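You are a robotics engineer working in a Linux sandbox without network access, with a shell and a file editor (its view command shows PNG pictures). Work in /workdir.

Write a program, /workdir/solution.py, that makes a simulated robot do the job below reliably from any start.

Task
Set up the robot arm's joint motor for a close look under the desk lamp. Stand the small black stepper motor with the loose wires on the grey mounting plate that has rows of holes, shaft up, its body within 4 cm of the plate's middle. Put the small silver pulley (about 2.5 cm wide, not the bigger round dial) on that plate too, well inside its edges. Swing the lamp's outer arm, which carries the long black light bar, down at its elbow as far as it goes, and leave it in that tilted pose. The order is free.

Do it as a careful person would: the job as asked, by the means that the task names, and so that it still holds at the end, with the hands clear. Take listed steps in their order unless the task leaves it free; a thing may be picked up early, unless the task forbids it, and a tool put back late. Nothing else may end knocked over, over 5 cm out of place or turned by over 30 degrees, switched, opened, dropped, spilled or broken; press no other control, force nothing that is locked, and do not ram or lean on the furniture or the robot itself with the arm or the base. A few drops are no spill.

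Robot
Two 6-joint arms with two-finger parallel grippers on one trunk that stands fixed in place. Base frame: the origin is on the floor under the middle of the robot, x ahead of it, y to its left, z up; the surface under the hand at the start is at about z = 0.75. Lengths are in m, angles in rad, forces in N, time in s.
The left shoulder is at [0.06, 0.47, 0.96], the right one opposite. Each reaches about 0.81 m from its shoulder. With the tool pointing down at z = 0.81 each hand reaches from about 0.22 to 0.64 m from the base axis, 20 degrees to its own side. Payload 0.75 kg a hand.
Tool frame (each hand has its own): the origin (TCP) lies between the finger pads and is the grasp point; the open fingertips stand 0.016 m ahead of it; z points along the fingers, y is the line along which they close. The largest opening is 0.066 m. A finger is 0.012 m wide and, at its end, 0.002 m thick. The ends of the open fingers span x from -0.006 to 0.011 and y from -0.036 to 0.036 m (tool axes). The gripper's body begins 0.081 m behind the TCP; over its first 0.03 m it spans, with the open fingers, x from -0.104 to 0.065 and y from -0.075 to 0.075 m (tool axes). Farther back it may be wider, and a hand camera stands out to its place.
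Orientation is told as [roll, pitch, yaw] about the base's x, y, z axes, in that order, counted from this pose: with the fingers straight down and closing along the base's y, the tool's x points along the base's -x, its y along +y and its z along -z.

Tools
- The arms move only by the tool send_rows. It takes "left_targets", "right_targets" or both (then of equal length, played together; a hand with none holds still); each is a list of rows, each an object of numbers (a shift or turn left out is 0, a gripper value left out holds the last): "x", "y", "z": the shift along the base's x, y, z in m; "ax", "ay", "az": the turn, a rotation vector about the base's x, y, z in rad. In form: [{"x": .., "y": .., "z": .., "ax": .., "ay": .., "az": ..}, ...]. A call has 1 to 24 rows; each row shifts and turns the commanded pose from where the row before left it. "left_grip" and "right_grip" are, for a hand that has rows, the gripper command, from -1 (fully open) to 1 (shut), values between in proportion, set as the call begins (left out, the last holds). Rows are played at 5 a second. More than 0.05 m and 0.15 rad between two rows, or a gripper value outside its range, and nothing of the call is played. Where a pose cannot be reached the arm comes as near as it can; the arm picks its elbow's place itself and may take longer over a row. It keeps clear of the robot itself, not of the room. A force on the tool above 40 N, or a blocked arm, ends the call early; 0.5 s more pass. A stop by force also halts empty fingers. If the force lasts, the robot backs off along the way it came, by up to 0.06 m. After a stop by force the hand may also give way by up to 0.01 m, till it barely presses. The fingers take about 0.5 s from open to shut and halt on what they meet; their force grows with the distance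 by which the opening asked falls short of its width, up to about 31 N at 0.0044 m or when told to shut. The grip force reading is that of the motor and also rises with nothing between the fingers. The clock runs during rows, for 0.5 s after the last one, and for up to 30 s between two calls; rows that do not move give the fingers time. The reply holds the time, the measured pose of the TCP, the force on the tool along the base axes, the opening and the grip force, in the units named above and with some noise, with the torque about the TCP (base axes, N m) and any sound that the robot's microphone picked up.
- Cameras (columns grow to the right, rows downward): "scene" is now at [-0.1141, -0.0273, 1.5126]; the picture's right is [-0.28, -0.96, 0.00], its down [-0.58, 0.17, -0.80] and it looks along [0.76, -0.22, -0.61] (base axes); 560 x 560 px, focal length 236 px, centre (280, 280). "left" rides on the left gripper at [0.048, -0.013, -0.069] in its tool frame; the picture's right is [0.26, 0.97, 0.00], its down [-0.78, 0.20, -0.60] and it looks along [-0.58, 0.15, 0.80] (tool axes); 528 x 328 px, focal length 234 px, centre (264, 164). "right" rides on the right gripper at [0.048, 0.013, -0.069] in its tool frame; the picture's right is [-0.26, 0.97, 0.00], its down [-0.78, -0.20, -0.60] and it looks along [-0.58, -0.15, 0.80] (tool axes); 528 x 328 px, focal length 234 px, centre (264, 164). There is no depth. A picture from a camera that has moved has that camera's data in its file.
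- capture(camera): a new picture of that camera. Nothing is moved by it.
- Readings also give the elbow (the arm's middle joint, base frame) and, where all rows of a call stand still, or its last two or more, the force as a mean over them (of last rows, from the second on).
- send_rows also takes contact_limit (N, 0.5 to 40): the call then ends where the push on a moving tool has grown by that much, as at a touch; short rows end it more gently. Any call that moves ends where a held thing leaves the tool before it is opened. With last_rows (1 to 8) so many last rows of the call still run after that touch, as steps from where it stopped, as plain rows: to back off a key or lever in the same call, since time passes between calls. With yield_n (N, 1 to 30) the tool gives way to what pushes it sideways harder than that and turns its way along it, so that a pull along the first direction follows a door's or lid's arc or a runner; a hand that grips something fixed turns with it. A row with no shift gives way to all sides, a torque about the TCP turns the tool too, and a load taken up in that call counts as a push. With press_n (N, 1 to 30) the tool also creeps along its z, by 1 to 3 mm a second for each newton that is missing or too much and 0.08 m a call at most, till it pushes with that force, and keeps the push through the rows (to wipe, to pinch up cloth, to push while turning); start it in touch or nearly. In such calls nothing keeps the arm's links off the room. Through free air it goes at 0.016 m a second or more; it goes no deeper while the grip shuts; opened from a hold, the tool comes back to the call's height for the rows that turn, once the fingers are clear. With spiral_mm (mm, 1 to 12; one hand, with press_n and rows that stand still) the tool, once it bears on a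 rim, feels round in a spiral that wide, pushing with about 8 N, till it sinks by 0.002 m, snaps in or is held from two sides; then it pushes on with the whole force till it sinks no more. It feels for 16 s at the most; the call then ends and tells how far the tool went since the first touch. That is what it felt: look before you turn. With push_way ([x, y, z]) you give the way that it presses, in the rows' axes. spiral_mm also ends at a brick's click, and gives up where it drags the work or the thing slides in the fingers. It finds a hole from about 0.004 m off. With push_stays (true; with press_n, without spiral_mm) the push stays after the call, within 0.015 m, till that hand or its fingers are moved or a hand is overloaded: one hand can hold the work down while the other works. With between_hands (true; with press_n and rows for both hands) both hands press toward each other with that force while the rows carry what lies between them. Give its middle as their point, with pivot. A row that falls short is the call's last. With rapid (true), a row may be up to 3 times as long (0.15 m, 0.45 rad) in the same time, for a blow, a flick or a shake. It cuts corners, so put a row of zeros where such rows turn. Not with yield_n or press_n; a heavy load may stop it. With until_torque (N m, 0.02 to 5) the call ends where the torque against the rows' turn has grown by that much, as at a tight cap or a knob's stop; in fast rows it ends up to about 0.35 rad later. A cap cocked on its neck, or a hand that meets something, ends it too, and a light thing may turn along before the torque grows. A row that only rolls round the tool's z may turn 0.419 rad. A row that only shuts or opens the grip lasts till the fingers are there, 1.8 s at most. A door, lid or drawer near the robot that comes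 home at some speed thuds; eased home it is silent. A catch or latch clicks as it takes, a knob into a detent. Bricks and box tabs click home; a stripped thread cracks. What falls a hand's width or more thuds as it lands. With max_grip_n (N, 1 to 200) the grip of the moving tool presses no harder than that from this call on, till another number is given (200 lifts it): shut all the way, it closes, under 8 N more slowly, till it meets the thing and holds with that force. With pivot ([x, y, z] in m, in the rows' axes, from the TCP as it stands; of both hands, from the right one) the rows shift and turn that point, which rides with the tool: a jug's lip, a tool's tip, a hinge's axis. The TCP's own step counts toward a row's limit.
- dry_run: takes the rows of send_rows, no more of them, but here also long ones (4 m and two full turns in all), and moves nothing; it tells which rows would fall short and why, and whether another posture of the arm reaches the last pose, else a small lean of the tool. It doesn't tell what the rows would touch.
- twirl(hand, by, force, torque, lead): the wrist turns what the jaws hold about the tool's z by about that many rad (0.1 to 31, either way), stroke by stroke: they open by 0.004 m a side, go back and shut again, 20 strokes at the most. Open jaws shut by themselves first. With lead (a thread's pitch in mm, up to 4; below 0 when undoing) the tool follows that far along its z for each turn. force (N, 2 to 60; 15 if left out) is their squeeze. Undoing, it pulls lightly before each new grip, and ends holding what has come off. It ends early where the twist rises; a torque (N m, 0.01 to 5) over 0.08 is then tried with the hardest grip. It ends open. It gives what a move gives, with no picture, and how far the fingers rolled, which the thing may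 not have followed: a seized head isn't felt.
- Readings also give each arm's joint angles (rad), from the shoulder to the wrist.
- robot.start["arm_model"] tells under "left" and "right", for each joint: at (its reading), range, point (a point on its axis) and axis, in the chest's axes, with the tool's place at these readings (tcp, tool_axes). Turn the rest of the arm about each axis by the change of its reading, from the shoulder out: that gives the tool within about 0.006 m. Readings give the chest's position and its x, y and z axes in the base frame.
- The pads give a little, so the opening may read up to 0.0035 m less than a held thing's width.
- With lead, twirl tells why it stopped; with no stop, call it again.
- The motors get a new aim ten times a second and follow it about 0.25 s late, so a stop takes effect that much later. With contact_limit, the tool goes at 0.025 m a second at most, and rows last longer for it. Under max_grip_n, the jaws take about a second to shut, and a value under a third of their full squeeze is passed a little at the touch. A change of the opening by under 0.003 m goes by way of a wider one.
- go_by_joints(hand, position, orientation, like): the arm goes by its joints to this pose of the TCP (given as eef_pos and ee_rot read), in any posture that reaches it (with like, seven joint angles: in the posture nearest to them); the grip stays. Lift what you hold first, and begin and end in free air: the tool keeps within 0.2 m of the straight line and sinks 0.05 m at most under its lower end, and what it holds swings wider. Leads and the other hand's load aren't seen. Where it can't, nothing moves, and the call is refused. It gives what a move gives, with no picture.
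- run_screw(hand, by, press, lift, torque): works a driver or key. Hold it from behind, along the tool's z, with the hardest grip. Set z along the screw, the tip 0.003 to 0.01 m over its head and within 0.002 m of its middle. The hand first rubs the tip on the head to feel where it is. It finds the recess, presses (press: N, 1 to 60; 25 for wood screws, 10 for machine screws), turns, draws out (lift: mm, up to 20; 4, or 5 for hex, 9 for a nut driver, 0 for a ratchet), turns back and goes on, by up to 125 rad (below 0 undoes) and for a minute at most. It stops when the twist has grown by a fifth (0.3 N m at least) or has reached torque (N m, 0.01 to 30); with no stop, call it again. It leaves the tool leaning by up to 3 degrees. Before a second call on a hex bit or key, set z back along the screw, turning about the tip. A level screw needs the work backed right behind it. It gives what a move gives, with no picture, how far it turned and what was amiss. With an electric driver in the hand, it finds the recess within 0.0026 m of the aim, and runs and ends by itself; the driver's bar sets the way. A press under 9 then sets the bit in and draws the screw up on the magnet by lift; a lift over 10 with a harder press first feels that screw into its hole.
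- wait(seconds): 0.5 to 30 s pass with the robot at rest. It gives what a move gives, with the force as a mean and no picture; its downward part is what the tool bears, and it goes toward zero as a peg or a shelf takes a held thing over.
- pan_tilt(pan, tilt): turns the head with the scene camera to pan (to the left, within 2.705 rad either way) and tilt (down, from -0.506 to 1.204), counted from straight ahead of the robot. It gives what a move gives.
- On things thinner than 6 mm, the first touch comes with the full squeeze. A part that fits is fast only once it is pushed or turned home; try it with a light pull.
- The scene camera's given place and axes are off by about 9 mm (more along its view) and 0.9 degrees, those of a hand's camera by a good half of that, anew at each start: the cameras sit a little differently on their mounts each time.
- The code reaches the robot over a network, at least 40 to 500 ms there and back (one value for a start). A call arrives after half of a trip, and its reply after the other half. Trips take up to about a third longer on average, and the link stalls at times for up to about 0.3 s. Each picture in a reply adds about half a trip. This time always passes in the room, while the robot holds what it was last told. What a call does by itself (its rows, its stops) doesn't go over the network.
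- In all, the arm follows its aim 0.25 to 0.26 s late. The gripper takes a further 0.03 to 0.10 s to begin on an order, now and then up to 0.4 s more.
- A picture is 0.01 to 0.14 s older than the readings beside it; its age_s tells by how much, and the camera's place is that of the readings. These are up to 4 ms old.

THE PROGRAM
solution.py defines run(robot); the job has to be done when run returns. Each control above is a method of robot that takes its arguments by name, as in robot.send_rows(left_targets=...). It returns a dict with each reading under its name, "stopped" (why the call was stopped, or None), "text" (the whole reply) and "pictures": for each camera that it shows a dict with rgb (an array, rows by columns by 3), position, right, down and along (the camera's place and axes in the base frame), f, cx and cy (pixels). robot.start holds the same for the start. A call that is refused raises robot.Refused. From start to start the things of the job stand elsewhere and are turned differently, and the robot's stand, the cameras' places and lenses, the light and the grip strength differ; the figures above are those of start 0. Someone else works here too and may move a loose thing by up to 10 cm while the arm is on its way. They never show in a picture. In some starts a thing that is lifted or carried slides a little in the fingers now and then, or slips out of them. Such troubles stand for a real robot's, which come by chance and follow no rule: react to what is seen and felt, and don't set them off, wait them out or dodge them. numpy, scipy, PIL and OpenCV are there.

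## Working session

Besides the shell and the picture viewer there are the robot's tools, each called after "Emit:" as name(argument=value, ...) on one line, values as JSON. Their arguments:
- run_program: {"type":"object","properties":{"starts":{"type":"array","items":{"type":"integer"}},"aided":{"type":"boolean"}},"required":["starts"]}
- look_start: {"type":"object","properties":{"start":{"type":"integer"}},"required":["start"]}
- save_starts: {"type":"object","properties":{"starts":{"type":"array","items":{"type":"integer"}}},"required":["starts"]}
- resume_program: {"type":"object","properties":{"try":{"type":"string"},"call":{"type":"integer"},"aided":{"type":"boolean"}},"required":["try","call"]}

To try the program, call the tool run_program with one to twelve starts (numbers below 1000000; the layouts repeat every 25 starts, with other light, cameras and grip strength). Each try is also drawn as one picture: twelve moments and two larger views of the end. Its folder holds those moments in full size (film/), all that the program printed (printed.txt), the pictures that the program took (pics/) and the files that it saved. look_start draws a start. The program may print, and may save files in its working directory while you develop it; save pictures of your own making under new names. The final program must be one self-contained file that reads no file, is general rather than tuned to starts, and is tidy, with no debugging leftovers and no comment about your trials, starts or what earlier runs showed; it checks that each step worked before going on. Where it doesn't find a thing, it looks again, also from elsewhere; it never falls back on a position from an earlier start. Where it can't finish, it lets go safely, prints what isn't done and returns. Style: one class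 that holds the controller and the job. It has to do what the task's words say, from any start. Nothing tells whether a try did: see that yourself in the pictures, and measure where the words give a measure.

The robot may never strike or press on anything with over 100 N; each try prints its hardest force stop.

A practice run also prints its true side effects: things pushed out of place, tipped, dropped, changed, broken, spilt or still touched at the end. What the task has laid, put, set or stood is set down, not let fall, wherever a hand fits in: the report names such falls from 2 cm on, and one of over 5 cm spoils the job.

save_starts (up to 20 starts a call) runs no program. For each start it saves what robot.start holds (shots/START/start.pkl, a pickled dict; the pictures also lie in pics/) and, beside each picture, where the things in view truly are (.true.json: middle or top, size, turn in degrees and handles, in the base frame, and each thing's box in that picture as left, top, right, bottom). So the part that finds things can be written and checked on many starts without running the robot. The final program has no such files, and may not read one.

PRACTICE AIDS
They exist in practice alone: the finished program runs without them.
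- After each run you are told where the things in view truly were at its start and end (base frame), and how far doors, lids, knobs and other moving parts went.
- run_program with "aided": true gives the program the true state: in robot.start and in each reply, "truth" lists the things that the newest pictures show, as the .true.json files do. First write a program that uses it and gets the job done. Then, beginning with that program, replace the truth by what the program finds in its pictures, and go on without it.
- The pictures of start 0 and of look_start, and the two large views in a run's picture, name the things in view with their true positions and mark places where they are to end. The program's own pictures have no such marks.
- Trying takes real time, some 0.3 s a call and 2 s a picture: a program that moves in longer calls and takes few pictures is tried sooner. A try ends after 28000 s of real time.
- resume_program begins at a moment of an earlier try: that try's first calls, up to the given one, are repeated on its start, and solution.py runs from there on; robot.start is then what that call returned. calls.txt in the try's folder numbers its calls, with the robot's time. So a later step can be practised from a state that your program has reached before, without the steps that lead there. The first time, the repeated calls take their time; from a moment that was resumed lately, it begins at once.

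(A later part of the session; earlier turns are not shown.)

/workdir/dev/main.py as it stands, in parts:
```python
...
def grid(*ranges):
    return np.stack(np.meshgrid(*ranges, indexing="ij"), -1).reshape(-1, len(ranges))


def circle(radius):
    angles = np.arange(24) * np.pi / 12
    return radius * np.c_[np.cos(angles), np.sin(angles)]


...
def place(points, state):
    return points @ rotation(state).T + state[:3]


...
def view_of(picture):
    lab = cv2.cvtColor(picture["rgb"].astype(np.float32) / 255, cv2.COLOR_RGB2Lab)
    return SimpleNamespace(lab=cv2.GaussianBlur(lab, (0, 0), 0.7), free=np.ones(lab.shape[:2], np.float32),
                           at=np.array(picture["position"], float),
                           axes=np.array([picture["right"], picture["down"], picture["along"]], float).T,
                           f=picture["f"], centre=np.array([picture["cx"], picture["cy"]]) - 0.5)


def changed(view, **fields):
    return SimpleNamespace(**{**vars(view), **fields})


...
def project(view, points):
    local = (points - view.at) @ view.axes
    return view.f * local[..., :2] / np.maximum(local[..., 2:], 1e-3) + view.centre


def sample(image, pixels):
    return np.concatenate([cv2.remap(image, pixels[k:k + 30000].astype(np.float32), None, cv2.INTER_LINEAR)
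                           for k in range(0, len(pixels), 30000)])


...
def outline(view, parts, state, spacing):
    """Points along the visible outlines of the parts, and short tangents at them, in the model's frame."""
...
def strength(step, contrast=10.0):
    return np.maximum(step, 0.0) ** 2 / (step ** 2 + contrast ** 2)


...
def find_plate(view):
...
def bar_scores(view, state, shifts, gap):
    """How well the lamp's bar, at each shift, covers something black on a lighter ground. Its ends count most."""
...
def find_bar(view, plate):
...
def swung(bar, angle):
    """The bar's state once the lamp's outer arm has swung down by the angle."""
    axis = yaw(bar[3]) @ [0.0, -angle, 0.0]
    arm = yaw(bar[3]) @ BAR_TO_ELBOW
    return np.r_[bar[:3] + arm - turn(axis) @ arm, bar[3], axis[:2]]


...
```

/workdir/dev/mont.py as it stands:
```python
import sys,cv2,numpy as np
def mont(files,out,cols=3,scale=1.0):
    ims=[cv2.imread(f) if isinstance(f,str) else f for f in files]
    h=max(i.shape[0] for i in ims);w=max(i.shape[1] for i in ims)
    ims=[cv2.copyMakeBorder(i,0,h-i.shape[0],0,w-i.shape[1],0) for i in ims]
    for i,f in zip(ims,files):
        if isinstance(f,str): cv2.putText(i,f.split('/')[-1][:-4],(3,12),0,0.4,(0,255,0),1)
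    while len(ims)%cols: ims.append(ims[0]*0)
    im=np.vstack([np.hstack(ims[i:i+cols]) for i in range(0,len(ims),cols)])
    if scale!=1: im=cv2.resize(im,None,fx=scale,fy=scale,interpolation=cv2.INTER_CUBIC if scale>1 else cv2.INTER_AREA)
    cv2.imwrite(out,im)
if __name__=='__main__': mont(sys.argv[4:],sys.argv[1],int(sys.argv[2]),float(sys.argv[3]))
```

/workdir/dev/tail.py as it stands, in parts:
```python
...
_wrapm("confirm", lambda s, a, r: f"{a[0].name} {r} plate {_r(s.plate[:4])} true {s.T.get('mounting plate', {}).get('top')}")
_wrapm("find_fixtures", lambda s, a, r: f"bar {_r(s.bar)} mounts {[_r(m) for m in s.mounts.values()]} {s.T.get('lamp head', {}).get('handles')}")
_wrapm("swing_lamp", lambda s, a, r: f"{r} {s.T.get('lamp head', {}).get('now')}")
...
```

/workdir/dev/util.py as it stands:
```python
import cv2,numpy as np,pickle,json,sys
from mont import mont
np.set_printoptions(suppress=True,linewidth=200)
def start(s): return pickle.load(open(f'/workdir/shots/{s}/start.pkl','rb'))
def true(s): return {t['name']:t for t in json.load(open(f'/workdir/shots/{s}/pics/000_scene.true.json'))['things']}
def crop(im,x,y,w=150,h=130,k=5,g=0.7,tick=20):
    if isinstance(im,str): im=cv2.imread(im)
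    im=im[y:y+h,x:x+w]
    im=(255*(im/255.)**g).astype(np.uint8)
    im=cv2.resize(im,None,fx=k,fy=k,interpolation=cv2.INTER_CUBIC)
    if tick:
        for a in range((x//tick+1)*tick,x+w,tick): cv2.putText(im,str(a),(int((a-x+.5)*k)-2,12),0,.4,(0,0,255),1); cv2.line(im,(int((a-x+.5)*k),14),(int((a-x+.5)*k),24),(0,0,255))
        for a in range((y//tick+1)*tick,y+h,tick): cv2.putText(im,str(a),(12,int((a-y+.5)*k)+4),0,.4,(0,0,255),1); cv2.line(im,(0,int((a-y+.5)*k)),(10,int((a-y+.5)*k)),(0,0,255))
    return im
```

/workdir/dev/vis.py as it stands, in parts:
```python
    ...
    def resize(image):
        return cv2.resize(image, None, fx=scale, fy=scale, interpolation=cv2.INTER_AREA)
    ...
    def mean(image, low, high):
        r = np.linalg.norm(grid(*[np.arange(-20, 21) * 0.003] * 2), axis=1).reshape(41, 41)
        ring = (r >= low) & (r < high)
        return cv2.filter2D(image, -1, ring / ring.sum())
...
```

```bash
cd /workdir && cat dev/t1.py | head -40; sed -n 1,200p dev/vis.py | grep -n "def draw" -A16; grep -n "def draw" -A16 dev/vis.py; python - <<'E'
import json,glob,numpy as np
for s in range(25):
    T={}
    for f in glob.glob(f'/workdir/shots/{s}/pics/*.true.json'):
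        d=json.load(open(f)); d=d if isinstance(d,list) else d.get('things',d)
        for t in d: T[t['name']]=t
    m=T['stepper motor']; a=np.radians(m['yaw']-1); c=np.array(m['centre'][:2])+np.array([[np.cos(a),-np.sin(a)],[np.sin(a),np.cos(a)]])@[-0.053,-0.014]
    print(s, np.round(c,3), m['yaw'], T['large pulley']['centre'][:2], T['mounting plate']['top'][:2])
E
```

```text
from util import *
from vis import *
import time
def logs():
    for s in (1,2,3,6,15,17):
        st=start(s); off={}
        for h in ('left','right'):
            off[h],u=finger_offset(seen_from(view_of(st['pictures'][h]),*tool_frame(st,h)))
        for e in pickle.load(open(f'/workdir/runs/008_start{s}/log.pkl','rb')):
            h=e['camera']
            yield s,e,(hand_view(e['pic'],e['state'],h,off[h]) if h!='scene' else view_of(e['pic']))
def tru(e,kind):
    if kind=='motor':
        m=e['truth']['stepper motor']; at=np.array(m['centre'])+yaw(np.radians(m['yaw']-1))@[-.053,-.014,0]; return np.r_[at[:2],m['foot_top_z'][0]],np.radians(m['yaw'])
    m=e['truth']['large pulley']; return np.r_[m['centre'][:2],m['foot_top_z'][0]],0
if __name__=='__main__':
    kind=sys.argv[1]; M=MOTOR if kind=='motor' else PULLEY; ims=[]
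    for s,e,v in logs():
        if e['tag'].split()[0]!=kind or e['tag'].split()[1] not in sys.argv[2:]: continue
        at,y=tru(e,kind); t=time.time()
        r=find(v,M,at+[.004,.003,0],0.1 if 'view' in e['tag'] else .03)
        st=r[0][2]
        print(s,e['tag'].ljust(14),e['camera'][0],'e',((st[:3]-at)*1000).round(1),'yaw',np.degrees(wrap(4*(st[3]-y))/4).round(1),np.degrees(st[4:]).round(1),'sup',[(round(a,2),round(float(b),2)) for a,b,c in r if c is st or np.linalg.norm(c[:3]-st[:3])>.005][:2],round(time.time()-t,1))
        im=draw(v,M.parts,st,k=2); c=(project(v,at+[0,0,.015])*2).astype(int); im=cv2.getRectSubPix(im,(300,300),tuple(c.astype(float))); ims.append(im)
    mont(ims[:36],'../v/a.png',6,.9)
123:def draw(view, parts, state, im=None, k=1, colour=(0, 255, 0)):
124-    im = cv2.resize(view.rgb[..., ::-1], None, fx=k, fy=k, interpolation=cv2.INTER_CUBIC) if im is None else im
125-    p, n = outline(view, parts, state)
126-    px = project(view, place(p, state))
127-    for x, y in px[sample(view.free, px[None])[0] > 0.99]:
128-        cv2.circle(im, (int(round(((x + .5) * k - .5) * 8)), int(round(((y + .5) * k - .5) * 8))), 6, colour, -1, cv2.LINE_AA, 3)
129-    return im
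130-
131-
132-def finger(side, opening=0.066):
133-    corners = [(-0.0015, 0.0, 0.016), (0.0085, 0.0, 0.016), (0.0085, 0.001, 0.016),
134-               (-0.0163, 0.0, -0.055), (0.0237, 0.0, -0.055), (0.0237, 0.029, -0.055)]
135-    return (np.array(corners) + [0.0, opening / 2, 0.0]) * [1, side, 1]
136-
137-
138-def tool_frame(state, hand):
139-    r = state[hand + "_ee_rot"]
123:def draw(view, parts, state, im=None, k=1, colour=(0, 255, 0)):
124-    im = cv2.resize(view.rgb[..., ::-1], None, fx=k, fy=k, interpolation=cv2.INTER_CUBIC) if im is None else im
125-    p, n = outline(view, parts, state)
126-    px = project(view, place(p, state))
127-    for x, y in px[sample(view.free, px[None])[0] > 0.99]:
128-        cv2.circle(im, (int(round(((x + .5) * k - .5) * 8)), int(round(((y + .5) * k - .5) * 8))), 6, colour, -1, cv2.LINE_AA, 3)
129-    return im
130-
131-
132-def finger(side, opening=0.066):
133-    corners = [(-0.0015, 0.0, 0.016), (0.0085, 0.0, 0.016), (0.0085, 0.001, 0.016),
134-               (-0.0163, 0.0, -0.055), (0.0237, 0.0, -0.055), (0.0237, 0.029, -0.055)]
135-    return (np.array(corners) + [0.0, opening / 2, 0.0]) * [1, side, 1]
136-
137-
138-def tool_frame(state, hand):
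139-    r = state[hand + "_ee_rot"]
0 [0.336 0.02 ] 1.0 [0.39, -0.067] [0.626, -0.097]
1 [ 0.375 -0.044] 100.0 [0.259, -0.225] [0.576, -0.097]
2 [0.336 0.164] -84.0 [0.367, -0.226] [0.626, -0.097]
3 [0.395 0.156] 110.0 [0.465, -0.265] [0.626, -0.097]
4 [0.348 0.142] -150.0 [0.388, -0.268] [0.626, -0.147]
5 [0.323 0.082] 73.0 [0.345, -0.177] [0.626, -0.097]
6 [0.238 0.109] -98.0 [0.246, -0.109] [0.576, -0.097]
7 [0.378 0.162] -46.0 [0.447, -0.283] [0.626, -0.097]
8 [0.291 0.118] -66.0 [0.481, -0.268] [0.626, -0.097]
9 [ 0.324 -0.051] 14.0 [0.487, -0.308] [0.626, -0.147]
10 [0.394 0.161] -37.0 [0.404, -0.161] [0.626, -0.097]
11 [0.416 0.12 ] 44.0 [0.336, -0.301] [0.626, -0.097]
12 [0.444 0.009] -85.0 [0.367, -0.134] [0.626, -0.097]
13 [0.361 0.059] -8.0 [0.297, -0.174] [0.626, -0.097]
14 [0.311 0.175] -91.0 [0.417, -0.316] [0.626, -0.097]
15 [0.415 0.09 ] 154.0 [0.533, -0.332] [0.676, -0.147]
16 [0.327 0.163] -36.0 [0.286, -0.281] [0.576, -0.097]
17 [0.468 0.029] 153.0 [0.404, -0.308] [0.626, -0.197]
18 [0.329 0.081] -96.0 [0.411, -0.214] [0.676, -0.147]
19 [0.458 0.036] 110.0 [0.477, -0.221] [0.626, -0.097]
20 [0.385 0.177] 26.0 [0.466, -0.165] [0.626, -0.097]
21 [0.411 0.048] -71.0 [0.299, -0.157] [0.626, -0.097]
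22 [0.408 0.168] 56.0 [0.433, -0.204] [0.626, -0.097]
23 [ 0.31  -0.042] -52.0 [0.334, -0.268] [0.626, -0.097]
24 [0.27 0.05] -6.0 [0.405, -0.29] [0.626, -0.097]
```

```bash
cd /workdir && cut -c1-300 runs/009_start6/dbg.txt | head -70; grep -n -i "plan\|motor" runs/008_start6/printed.txt | cut -c1-220 | head -20
```

```text
park     r 2.0 [ 0.27 -0.5   0.98] e [-1.3 -1.3  5.4] F [0.3, 0.6, 7.1] 0.0663 [-0.15 -0.47  2.27 -0.    1.33 -0.15]
         r 5.7 [ 0.215 -0.169  0.877] e [ 1.5  3.2 -2.8] F [-4.3, -12.2, 2.3] 0.0663 [ 1.09 -0.01  2.29  0.02  0.58 -0.03]
{'stopped': None, 'text': "right hand would fall short: row 4, 5 (row 4: the arm would meet the robot's body; short by 0.003 m and 0.0 rad; no clear posture reaches the last pose from here; it does with the tool turned by [-0.227, 0.122, 0.0] rad about the base axes)", 'right hand would fall short':
[ 0.246 -0.109  0.75 ] 0 0 every row is in reach
[ 0.246 -0.109  0.75 ] 0 0.3 right hand would fall short: row 4, 5 (row 4: the arm would meet the robot's body; short by 0.003 m and 0.0 rad; no clear posture reaches the last pose from here; it does with the tool turned by [-0.227, 0.122, 0.0] rad about the base axes)
[ 0.246 -0.109  0.75 ] -1.1 0 every row is in reach
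[ 0.246 -0.109  0.75 ] -1.1 0.3 right hand would fall short: row 5 (row 5: the arm would meet the robot's body; short by 0.012 m and 0.0 rad; no clear posture reaches the last pose from here; it does with the tool turned by [-0.175, 0.192, -0.052] rad about the base axes)
[ 0.246 -0.109  0.75 ] 1.1 0 every row is in reach
[ 0.246 -0.109  0.75 ] 1.1 0.3 every row is in reach
[ 0.246 -0.109  0.75 ] 2.4 0 every row is in reach
[ 0.246 -0.109  0.75 ] 2.4 0.3 every row is in reach
[ 0.22  -0.109  0.75 ] 0 0 right hand would fall short: row 3, 4, 5 (row 3: the arm would meet the robot's body; short by 0.009 m and 0.0 rad; no clear posture reaches the last pose from here; it does with the tool turned by [-0.192, 0.489, 0.017] rad about the base axes)
[ 0.22  -0.109  0.75 ] 0 0.3 right hand would fall short: row 3, 4, 5 (row 3: the arm would meet the robot's body; short by 0.014 m and 0.0 rad; no clear posture reaches the last pose from here)
[ 0.22  -0.109  0.75 ] -1.1 0 every row is in reach
[ 0.22  -0.109  0.75 ] -1.1 0.3 right hand would fall short: row 4, 5 (row 4: the arm would meet the robot's body; short by 0.003 m and 0.0 rad; no clear posture reaches the last pose from here; it does with the tool turned by [-0.017, 0.262, 0.0] rad about the base axes)
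[ 0.22  -0.109  0.75 ] 1.1 0 right hand would fall short: row 4, 5 (row 4: the arm would meet the robot's body; short by 0.024 m and 0.0 rad; no clear posture reaches the last pose from here; it does with the tool turned by [-0.332, 0.401, 0.017] rad about the base axes)
[ 0.22  -0.109  0.75 ] 1.1 0.3 right hand would fall short: row 4, 5 (row 4: the arm would meet the robot's body; short by 0.006 m and 0.0 rad; no clear posture reaches the last pose from here; it does with the tool turned by [-0.157, 0.192, 0.087] rad about the base axes)
[ 0.22  -0.109  0.75 ] 2.4 0 right hand would fall short: row 5 (row 5: the arm would meet the robot's body; short by 0.021 m and 0.0 rad; no clear posture reaches the last pose from here; it does with the tool turned by [0.244, 0.105, 0.0] rad about the base axes)
[ 0.22  -0.109  0.75 ] 2.4 0.3 every row is in reach
[0.22 0.   0.75] 0 0 right hand would fall short: row 3, 4, 5 (row 3: the arm would meet the robot's body; short by 0.011 m and 0.0 rad; no clear posture reaches the last pose from here; it does with the tool turned by [0.175, 0.489, 0.017] rad about the base axes)
[0.22 0.   0.75] 0 0.3 right hand would fall short: row 3, 4, 5 (row 3: the arm would meet the robot's body; short by 0.015 m and 0.0 rad; no clear posture reaches the last pose from here; it does with the tool turned by [0.157, 0.471, 0.175] rad about the base axes)
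[0.22 0.   0.75] -1.1 0 every row is in reach
[0.22 0.   0.75] -1.1 0.3 right hand would fall short: row 4, 5 (row 4: the arm would meet the robot's body; short by 0.006 m and 0.0 rad; no clear posture reaches the last pose from here; it does with the tool turned by [-0.035, 0.262, 0.0] rad about the base axes)
[0.22 0.   0.75] 1.1 0 right hand would fall short: row 4, 5 (row 4: the arm would meet the robot's body; short by 0.021 m and 0.0 rad; no clear posture reaches the last pose from here; it does with the tool turned by [0.0, 0.524, 0.0] rad about the base axes)
[0.22 0.   0.75] 1.1 0.3 right hand would fall short: row 5 (row 5: the arm would meet the robot's body; short by 0.02 m and 0.0 rad; no clear posture reaches the last pose from here; it does with the tool turned by [-0.175, 0.175, 0.087] rad about the base axes)
[0.22 0.   0.75] 2.4 0 right hand would fall short: row 4, 5 (row 4: the arm would meet the robot's body; short by 0.004 m and 0.0 rad; no clear posture reaches the last pose from here; it does with the tool turned by [0.227, 0.122, 0.0] rad about the base axes)
[0.22 0.   0.75] 2.4 0.3 every row is in reach
[ 0.22 -0.25  0.75] 0 0 right hand would fall short: row 3, 4, 5 (row 3: the arm would meet the robot's body; short by 0.005 m and 0.0 rad; no clear posture reaches the last pose from here; it does with the tool turned by [-0.087, 0.524, 0.017] rad about the base axes)
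[ 0.22 -0.25  0.75] 0 0.3 right hand would fall short: row 3, 4, 5 (row 3: the arm would meet the robot's body; short by 0.011 m and 0.0 rad; no clear posture reaches the last pose from here)
[ 0.22 -0.25  0.75] -1.1 0 every row is in reach
[ 0.22 -0.25  0.75] -1.1 0.3 right hand would fall short: row 4, 5 (row 4: the arm would meet the robot's body; short by 0.006 m and 0.0 rad; no clear posture reaches the last pose from here; it does with the tool turned by [0.035, 0.262, 0.0] rad about the base axes)
[ 0.22 -0.25  0.75] 1.1 0 right hand would fall short: row 3, 4, 5 (row 3: the arm would meet the robot's body; short by 0.005 m and 0.0 rad; no clear posture reaches the last pose from here; it does with the tool turned by [-0.244, 0.471, 0.017] rad about the base axes)
[ 0.22 -0.25  0.75] 1.1 0.3 right hand would fall short: row 4, 5 (row 4: the arm would meet the robot's body; short by 0.019 m and 0.0 rad; no clear posture reaches the last pose from here; it does with the tool turned by [-0.122, 0.227, 0.087] rad about the base axes)
[ 0.22 -0.25  0.75] 2.4 0 every row is in reach
[ 0.22 -0.25  0.75] 2.4 0.3 every row is in reach
[ 0.24 -0.35  0.75] 0 0 every row is in reach
[ 0.24 -0.35  0.75] 0 0.3 right hand would fall short: row 4, 5 (row 4: the arm would meet the robot's body; short by 0.004 m and 0.0 rad; no clear posture reaches the last pose from here; it does with the tool turned by [-0.14, 0.209, 0.0] rad about the base axes)
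[ 0.24 -0.35  0.75] -1.1 0 every row is in reach
[ 0.24 -0.35  0.75] -1.1 0.3 right hand would fall short: row 5 (row 5: the arm would meet the robot's body; short by 0.027 m and 0.0 rad; no clear posture reaches the last pose from here; it does with the tool turned by [-0.07, 0.244, -0.052] rad about the base axes)
[ 0.24 -0.35  0.75] 1.1 0 every row is in reach
[ 0.24 -0.35  0.75] 1.1 0.3 every row is in reach
[ 0.24 -0.35  0.75] 2.4 0 every row is in reach
[ 0.24 -0.35  0.75] 2.4 0.3 every row is in reach
[ 0.22 -0.45  0.75] 0 0 right hand would fall short: row 4, 5 (row 4: the arm would meet the robot's body; short by 0.022 m and 0.0 rad; no clear posture reaches the last pose from here; it does with the tool turned by [-0.209, 0.157, 0.0] rad about the base axes)
[ 0.22 -0.45  0.75] 0 0.3 right hand would fall short: row 2, 3, 4, 5 (row 2: the arm would meet the robot's body; short by 0.013 m and 0.0 rad; no clear posture reaches the last pose from here; it does with the tool turned by [-0.07, 0.524, 0.0] rad about the base axes)
[ 0.22 -0.45  0.75] -1.1 0 right hand would fall short: row 3, 4, 5 (row 3: the arm would meet the robot's body; short by 0.026 m and 0.0 rad; no clear posture reaches the last pose from here; it does with the tool turned by [-0.297, 0.436, -0.017] rad about the base axes)
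[ 0.22 -0.45  0.75] -1.1 0.3 right hand would fall short: row 2, 3, 4, 5 (row 2: the arm would meet the robot's body; short by 0.022 m and 0.0 rad; no clear posture reaches the last pose from here)
[ 0.22 -0.45  0.75] 1.1 0 right hand would fall short: row 2, 3, 4, 5 (row 2: the arm would meet the robot's body; short by 0.007 m and 0.0 rad; no clear posture reaches the last pose from here; it does with the tool turned by [-0.227, 0.471, 0.017] rad about the base axes)
[ 0.22 -0.45  0.75] 1.1 0.3 right hand would fall short: row 2, 3, 4, 5 (row 2: the arm would meet the robot's body; short by 0.021 m and 0.0 rad; no clear posture reaches the last pose from here; it does with the tool turned by [0.175, 0.471, 0.175] rad about the base axes)
[ 0.22 -0.45  0.75] 2.4 0 right hand would fall short: row 4, 5 (row 4: the arm would meet the robot's body; short by 0.027 m and 0.0 rad; no clear posture reaches the last pose from here; it does with the tool turned by [-0.052, 0.262, 0.0] rad about the base axes)
[ 0.22 -0.45  0.75] 2.4 0.3 every row is in reach
[ 0.27  -0.109  0.75 ] 0 0 every row is in reach
[ 0.27  -0.109  0.75 ] 0 0.3 every row is in reach
[ 0.27  -0.109  0.75 ] -1.1 0 every row is in reach
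[ 0.27  -0.109  0.75 ] -1.1 0.3 every row is in reach
[ 0.27  -0.109  0.75 ] 1.1 0 every row is in reach
[ 0.27  -0.109  0.75 ] 1.1 0.3 every row is in reach
[ 0.27  -0.109  0.75 ] 2.4 0 every row is in reach
[ 0.27  -0.109  0.75 ] 2.4 0.3 every row is in reach
         r 13.4 [ 0.244 -0.112  0.772] e [-10.4 -21.2  44.8] F [-3.7, -10.9, 8.4] 0.0655 [ 1.1   0.23  2.22 -0.02  0.39  0.01]
t: 13.4
left_eef_pos: [0.3001, 0.4699, 1.1582]
left_ee_rot: [0.0, 0.009, 0.003]
left_force: [-0.2, -1.0, -0.8]
left_moment: [0.06, -0.11, 0.05]
left_opening: 0.0663
left_grip_force: 0.1
left_joint angles: [0.0, -0.337, 0.0, 1.585, 0.0, 1.902, 0.002]
left_elbow: [0.0147, 0.4702, 1.2647]
right_eef_pos: [0.234, -0.1334, 0.8164]
4:PLAN pulley right [1.1  0.3  0.55 0.3 ] [ 0.551 -0.172  0.766]
18:PLAN motor left [-1.71  0.    1.    0.  ] [0.386 0.04  0.75 ]
35:RESULT motor [ 0.00387552 -0.00907449  0.        ] 0
37:PLAN motor right [1.01 0.45 0.68 0.45] [ 0.571 -0.1    0.766]
56:RESULT motor [-0.00090227  0.00792291  0.        ] 0
```

```bash
cd /workdir/dev && cat > lg.py <<'E'
from util import *
import main as M
from types import SimpleNamespace as NS
def load(run):
    out=[]
    for e in pickle.load(open(f'/workdir/runs/{run}/log.pkl','rb')):
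        v=e['view']; lab=cv2.GaussianBlur(cv2.cvtColor(v['rgb'].astype(np.float32)/255,cv2.COLOR_RGB2Lab),(0,0),0.7)
        e['view']=NS(**{**v,'lab':lab,'free':v['free'].astype(np.float32)}); out.append(e)
    return out
def draw(view,parts,state,im=None,k=1,colour=(0,255,0),g=1):
    if im is None:
        im=cv2.resize((255*(view.rgb[...,::-1]/255.)**g).astype(np.uint8),None,fx=k,fy=k,interpolation=cv2.INTER_CUBIC)
    if state is None: return im
    p,n=M.outline(view,parts,state,3.0); px=M.project(view,M.place(p,state))
    for x,y in px[M.sample(view.free,px[None])[0]>.99]:
        cv2.circle(im,(int(round(((x+.5)*k-.5)*8)),int(round(((y+.5)*k-.5)*8))),6,colour,-1,cv2.LINE_AA,3)
    return im
E
python - <<'E'
from lg import *
ims=[]
for r in ('010_start0','010_start9'):
    L=load(r)
    e=[e for e in L if e['kind']=='bar'][0]
    im=draw(e['view'],M.BAR,M.swung(e['bar'],np.radians(50)),k=1.2,g=.6); ims.append(im)
for r in ('010_start0','010_start9'):
    L=load(r);b=[e for e in L if e['kind']=='bar'][0]['bar']
    e=L[-1]; im=draw(e['view'],M.BAR,None,k=4,g=.6); ims.append(im[130*4:130*4+394,210*4:210*4+634].copy())
print([i.shape for i in ims])
cv2.imwrite('../v/a.png',np.vstack([np.hstack(ims[:2]),np.hstack(ims[2:])]))
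E
```

```text
[(394, 634, 3), (394, 634, 3), (394, 634, 3), (394, 634, 3)]
```

View /workdir/v/a.png

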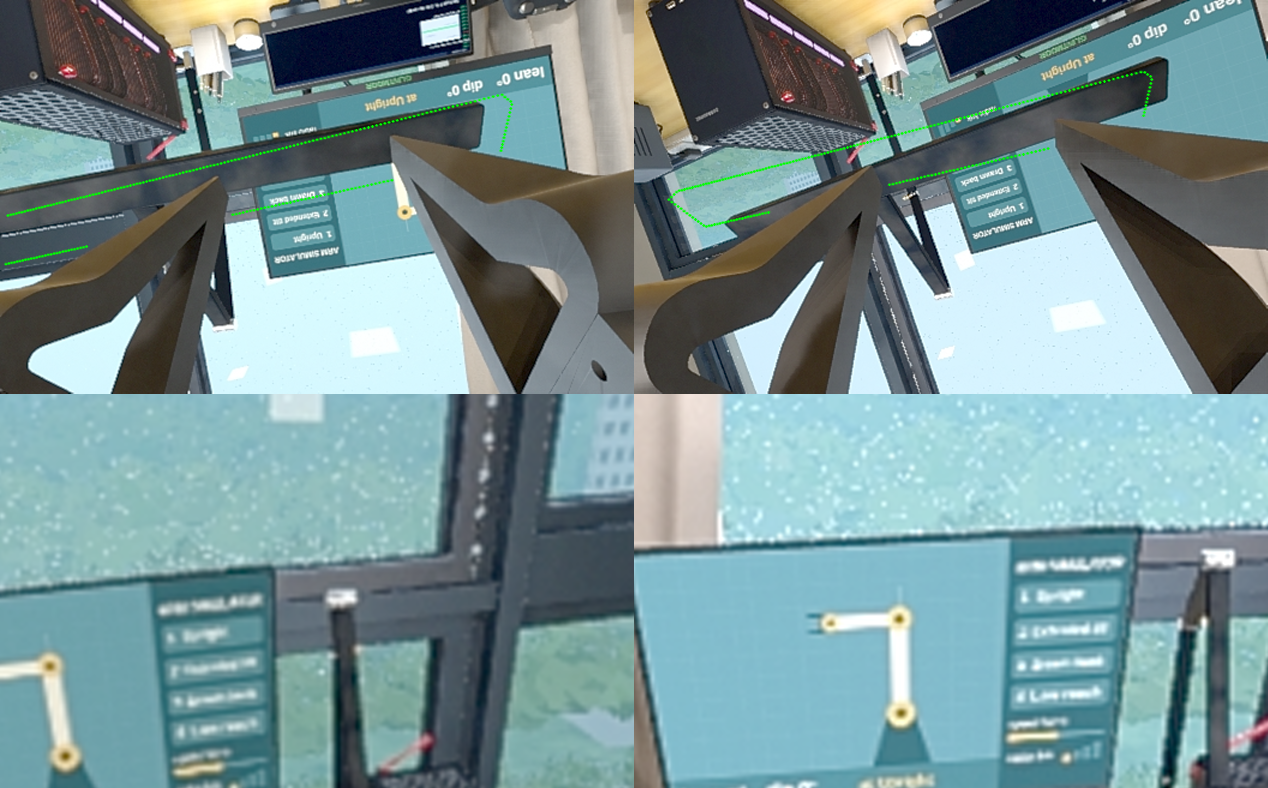

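```bash
cd /workdir/dev && export OMP_NUM_THREADS=1 OPENBLAS_NUM_THREADS=1 && python - <<'E'
from lg import *
ims=[]
for r in ('010_start0','010_start9'):
    L=load(r);b=[e for e in L if e['kind']=='bar'][0]['bar']
    S=[e for e in L if e['kind']=='scene']
    for e in (S[0],S[-1]):
        v=M.changed(e['view'],at=S[0]['view'].at)
        A=np.arange(0,65)
        sc=np.array([M.bar_scores(v,M.swung(b,np.radians(a)),np.zeros((1,3)),1.5)[0] for a in A])
        print(r,A[sc.argmax()],sc.max().round(2),sc[::3].round(2))
        im=draw(v,M.BAR,M.swung(b,np.radians(A[sc.argmax()])),k=4,g=.6); c=(M.project(v,M.swung(b,.45)[:3])*4).astype(int)
        ims.append(im[c[1]-200:c[1]+200,c[0]-300:c[0]+300].copy())
cv2.imwrite('../v/a.png',np.vstack([np.hstack(ims[:2]),np.hstack(ims[2:])]))
# aided logs
import t1
for s in (1,2,3,6,15,17):
    L=[e for e in pickle.load(open(f'/workdir/runs/008_start{s}/log.pkl','rb')) if e['camera']=='scene']
    v0=M.view_of(L[0]['pic']); p=M.find_plate(v0); b=M.find_bar(v0,p)
    v=M.view_of(L[-1]['pic'])
    sc=np.array([M.bar_scores(v,M.swung(b,np.radians(a)),np.zeros((1,3)),1.5)[0] for a in A])
    print(s,L[0]['tag'],L[-1]['tag'],L[-1]['truth'].get('lamp head',{}).get('now'),A[sc.argmax()],sc.max().round(2),sc[::3].round(2))
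E
```

```text
010_start0 0 0.78 [0.78 0.15 0.06 0.   0.03 0.01 0.01 0.01 0.07 0.11 0.07 0.04 0.05 0.14 0.13 0.11 0.06 0.07 0.09 0.15 0.13 0.08]
010_start0 44 0.22 [0.01 0.01 0.02 0.01 0.03 0.01 0.01 0.02 0.04 0.1  0.08 0.04 0.06 0.13 0.13 0.21 0.16 0.14 0.15 0.17 0.17 0.17]
010_start9 0 0.79 [0.79 0.06 0.03 0.01 0.01 0.01 0.02 0.02 0.06 0.02 0.05 0.02 0.01 0.04 0.1  0.09 0.06 0.04 0.04 0.07 0.07 0.07]
010_start9 49 0.27 [0.01 0.01 0.02 0.01 0.01 0.01 0.02 0.02 0.02 0.03 0.06 0.03 0.03 0.06 0.08 0.07 0.24 0.21 0.18 0.2  0.19 0.19]
1 survey end 25.0 50 0.23 [0.01 0.02 0.01 0.01 0.02 0.01 0.03 0.02 0.08 0.02 0.02 0.05 0.12 0.12 0.12 0.12 0.21 0.2  0.18 0.17 0.17 0.18]
2 survey end 24.5 46 0.26 [0.01 0.01 0.01 0.01 0.01 0.   0.02 0.03 0.01 0.02 0.06 0.07 0.03 0.09 0.13 0.24 0.24 0.21 0.22 0.21 0.19 0.17]
3 survey end 24.9 49 0.24 [0.01 0.01 0.02 0.02 0.01 0.01 0.03 0.01 0.02 0.01 0.09 0.04 0.01 0.05 0.12 0.16 0.23 0.19 0.2  0.16 0.17 0.19]
6 survey end 25.0 49 0.2 [0.01 0.02 0.01 0.02 0.01 0.02 0.03 0.02 0.06 0.06 0.02 0.02 0.08 0.09 0.1  0.14 0.19 0.2  0.15 0.16 0.14 0.14]
15 survey end 25.0 51 0.32 [0.01 0.02 0.02 0.02 0.02 0.01 0.02 0.03 0.01 0.03 0.04 0.05 0.01 0.03 0.05 0.12 0.27 0.32 0.22 0.21 0.19 0.22]
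17 survey end 25.0 62 0.23 [0.01 0.01 0.02 0.02 0.07 0.01 0.03 0.06 0.02 0.03 0.07 0.03 0.04 0.07 0.07 0.1  0.18 0.22 0.17 0.18 0.21 0.21]
```

View /workdir/v/a.png

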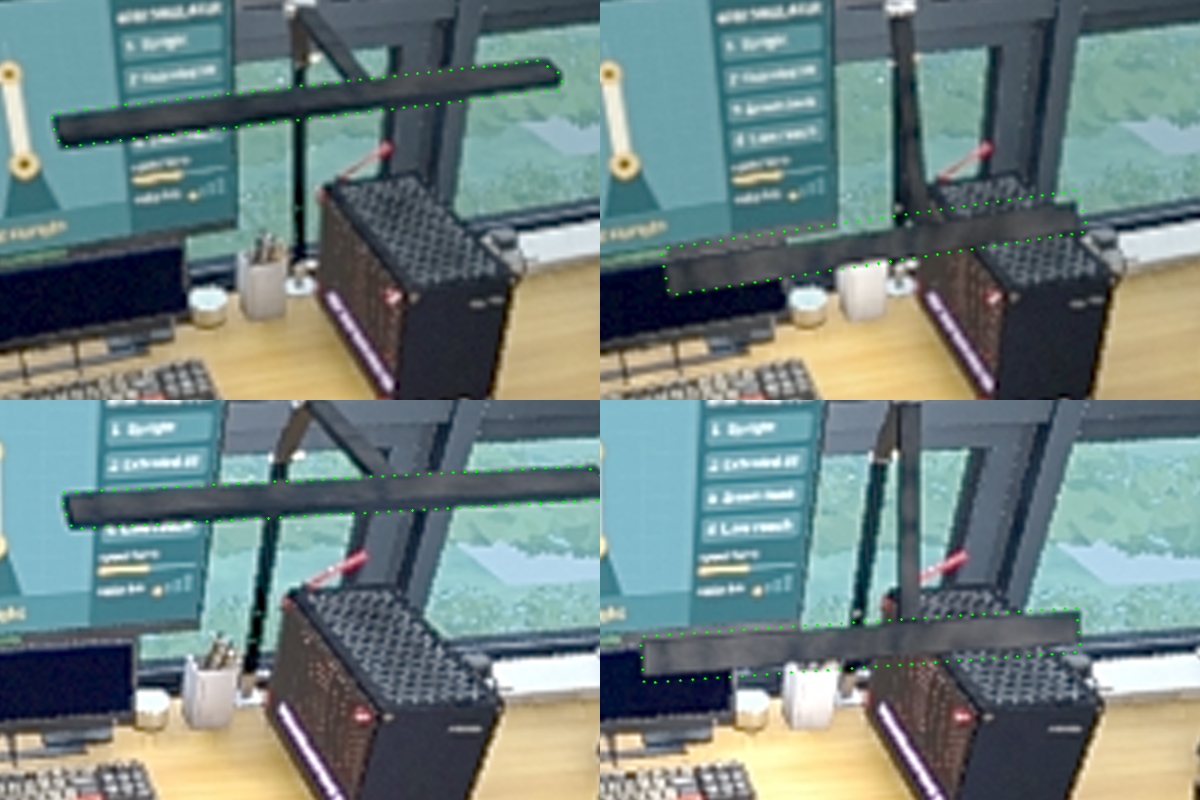

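```bash
cd /workdir/dev && export OMP_NUM_THREADS=1 OPENBLAS_NUM_THREADS=1 && python - <<'E'
from lg import *
def swing_seen(before,after,bar):
    face=M.grid(np.arange(-0.016,0.017,0.004),np.arange(-0.19,0.191,0.005),[0.0055])
    A=np.radians(np.arange(15,70))
    pts=np.array([M.place(face,M.swung(bar,a)) for a in A])
    a,b=(M.sample(v.lab,M.project(v,pts)) for v in (before,after))
    sc=M.strength(np.linalg.norm(a-b,axis=2)).mean(1)
    return np.degrees(A[sc.argmax()]).round(),sc.max().round(2),sc[::3].round(2)
for r in ('010_start0','010_start9'):
    L=load(r);b=[e for e in L if e['kind']=='bar'][0]['bar']
    S=[e for e in L if e['kind']=='scene']
    for e in (S[2],S[-1]):
        v=M.changed(e['view'],at=S[0]['view'].at)
        print(r,*swing_seen(S[0]['view'],v,b))
for s in (1,2,3,6,15,17):
    L=[e for e in pickle.load(open(f'/workdir/runs/008_start{s}/log.pkl','rb')) if e['camera']=='scene']
    v0=M.view_of(L[0]['pic']); p=M.find_plate(v0); b=M.find_bar(v0,p)
    v=M.view_of(L[-1]['pic'])
    print(s,L[-1]['truth'].get('lamp head',{}).get('now'),*swing_seen(v0,v,b))
E
```

```text
010_start0 63.0 0.01 [0.   0.   0.   0.   0.   0.   0.   0.   0.01 0.01 0.01 0.01 0.01 0.01 0.01 0.01 0.01 0.01 0.01]
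010_start0 69.0 0.45 [0.06 0.06 0.06 0.06 0.1  0.15 0.24 0.32 0.38 0.41 0.43 0.43 0.43 0.43 0.42 0.43 0.43 0.44 0.45]
010_start9 64.0 0.01 [0.   0.   0.   0.   0.   0.   0.   0.   0.   0.   0.01 0.01 0.01 0.01 0.01 0.01 0.01 0.01 0.01]
010_start9 45.0 0.53 [0.07 0.07 0.05 0.04 0.07 0.16 0.26 0.37 0.45 0.51 0.53 0.53 0.51 0.5  0.49 0.49 0.49 0.5  0.51]
1 25.0 68.0 0.41 [0.07 0.06 0.06 0.09 0.11 0.2  0.26 0.3  0.33 0.35 0.37 0.39 0.39 0.38 0.38 0.38 0.39 0.41 0.41]
2 24.5 46.0 0.47 [0.06 0.07 0.07 0.07 0.09 0.14 0.22 0.3  0.38 0.45 0.47 0.46 0.45 0.44 0.43 0.44 0.44 0.45 0.47]
3 24.9 47.0 0.48 [0.06 0.07 0.07 0.06 0.07 0.11 0.19 0.28 0.36 0.43 0.47 0.48 0.46 0.46 0.45 0.45 0.45 0.46 0.47]
6 25.0 67.0 0.43 [0.06 0.05 0.05 0.09 0.1  0.15 0.23 0.28 0.32 0.34 0.37 0.4  0.4  0.4  0.41 0.41 0.42 0.43 0.42]
15 25.0 49.0 0.5 [0.06 0.06 0.06 0.04 0.04 0.07 0.15 0.25 0.35 0.42 0.48 0.5  0.49 0.48 0.47 0.47 0.46 0.47 0.48]
17 25.0 46.0 0.48 [0.06 0.06 0.05 0.04 0.05 0.11 0.21 0.3  0.38 0.45 0.47 0.47 0.46 0.45 0.44 0.44 0.43 0.44 0.44]
```

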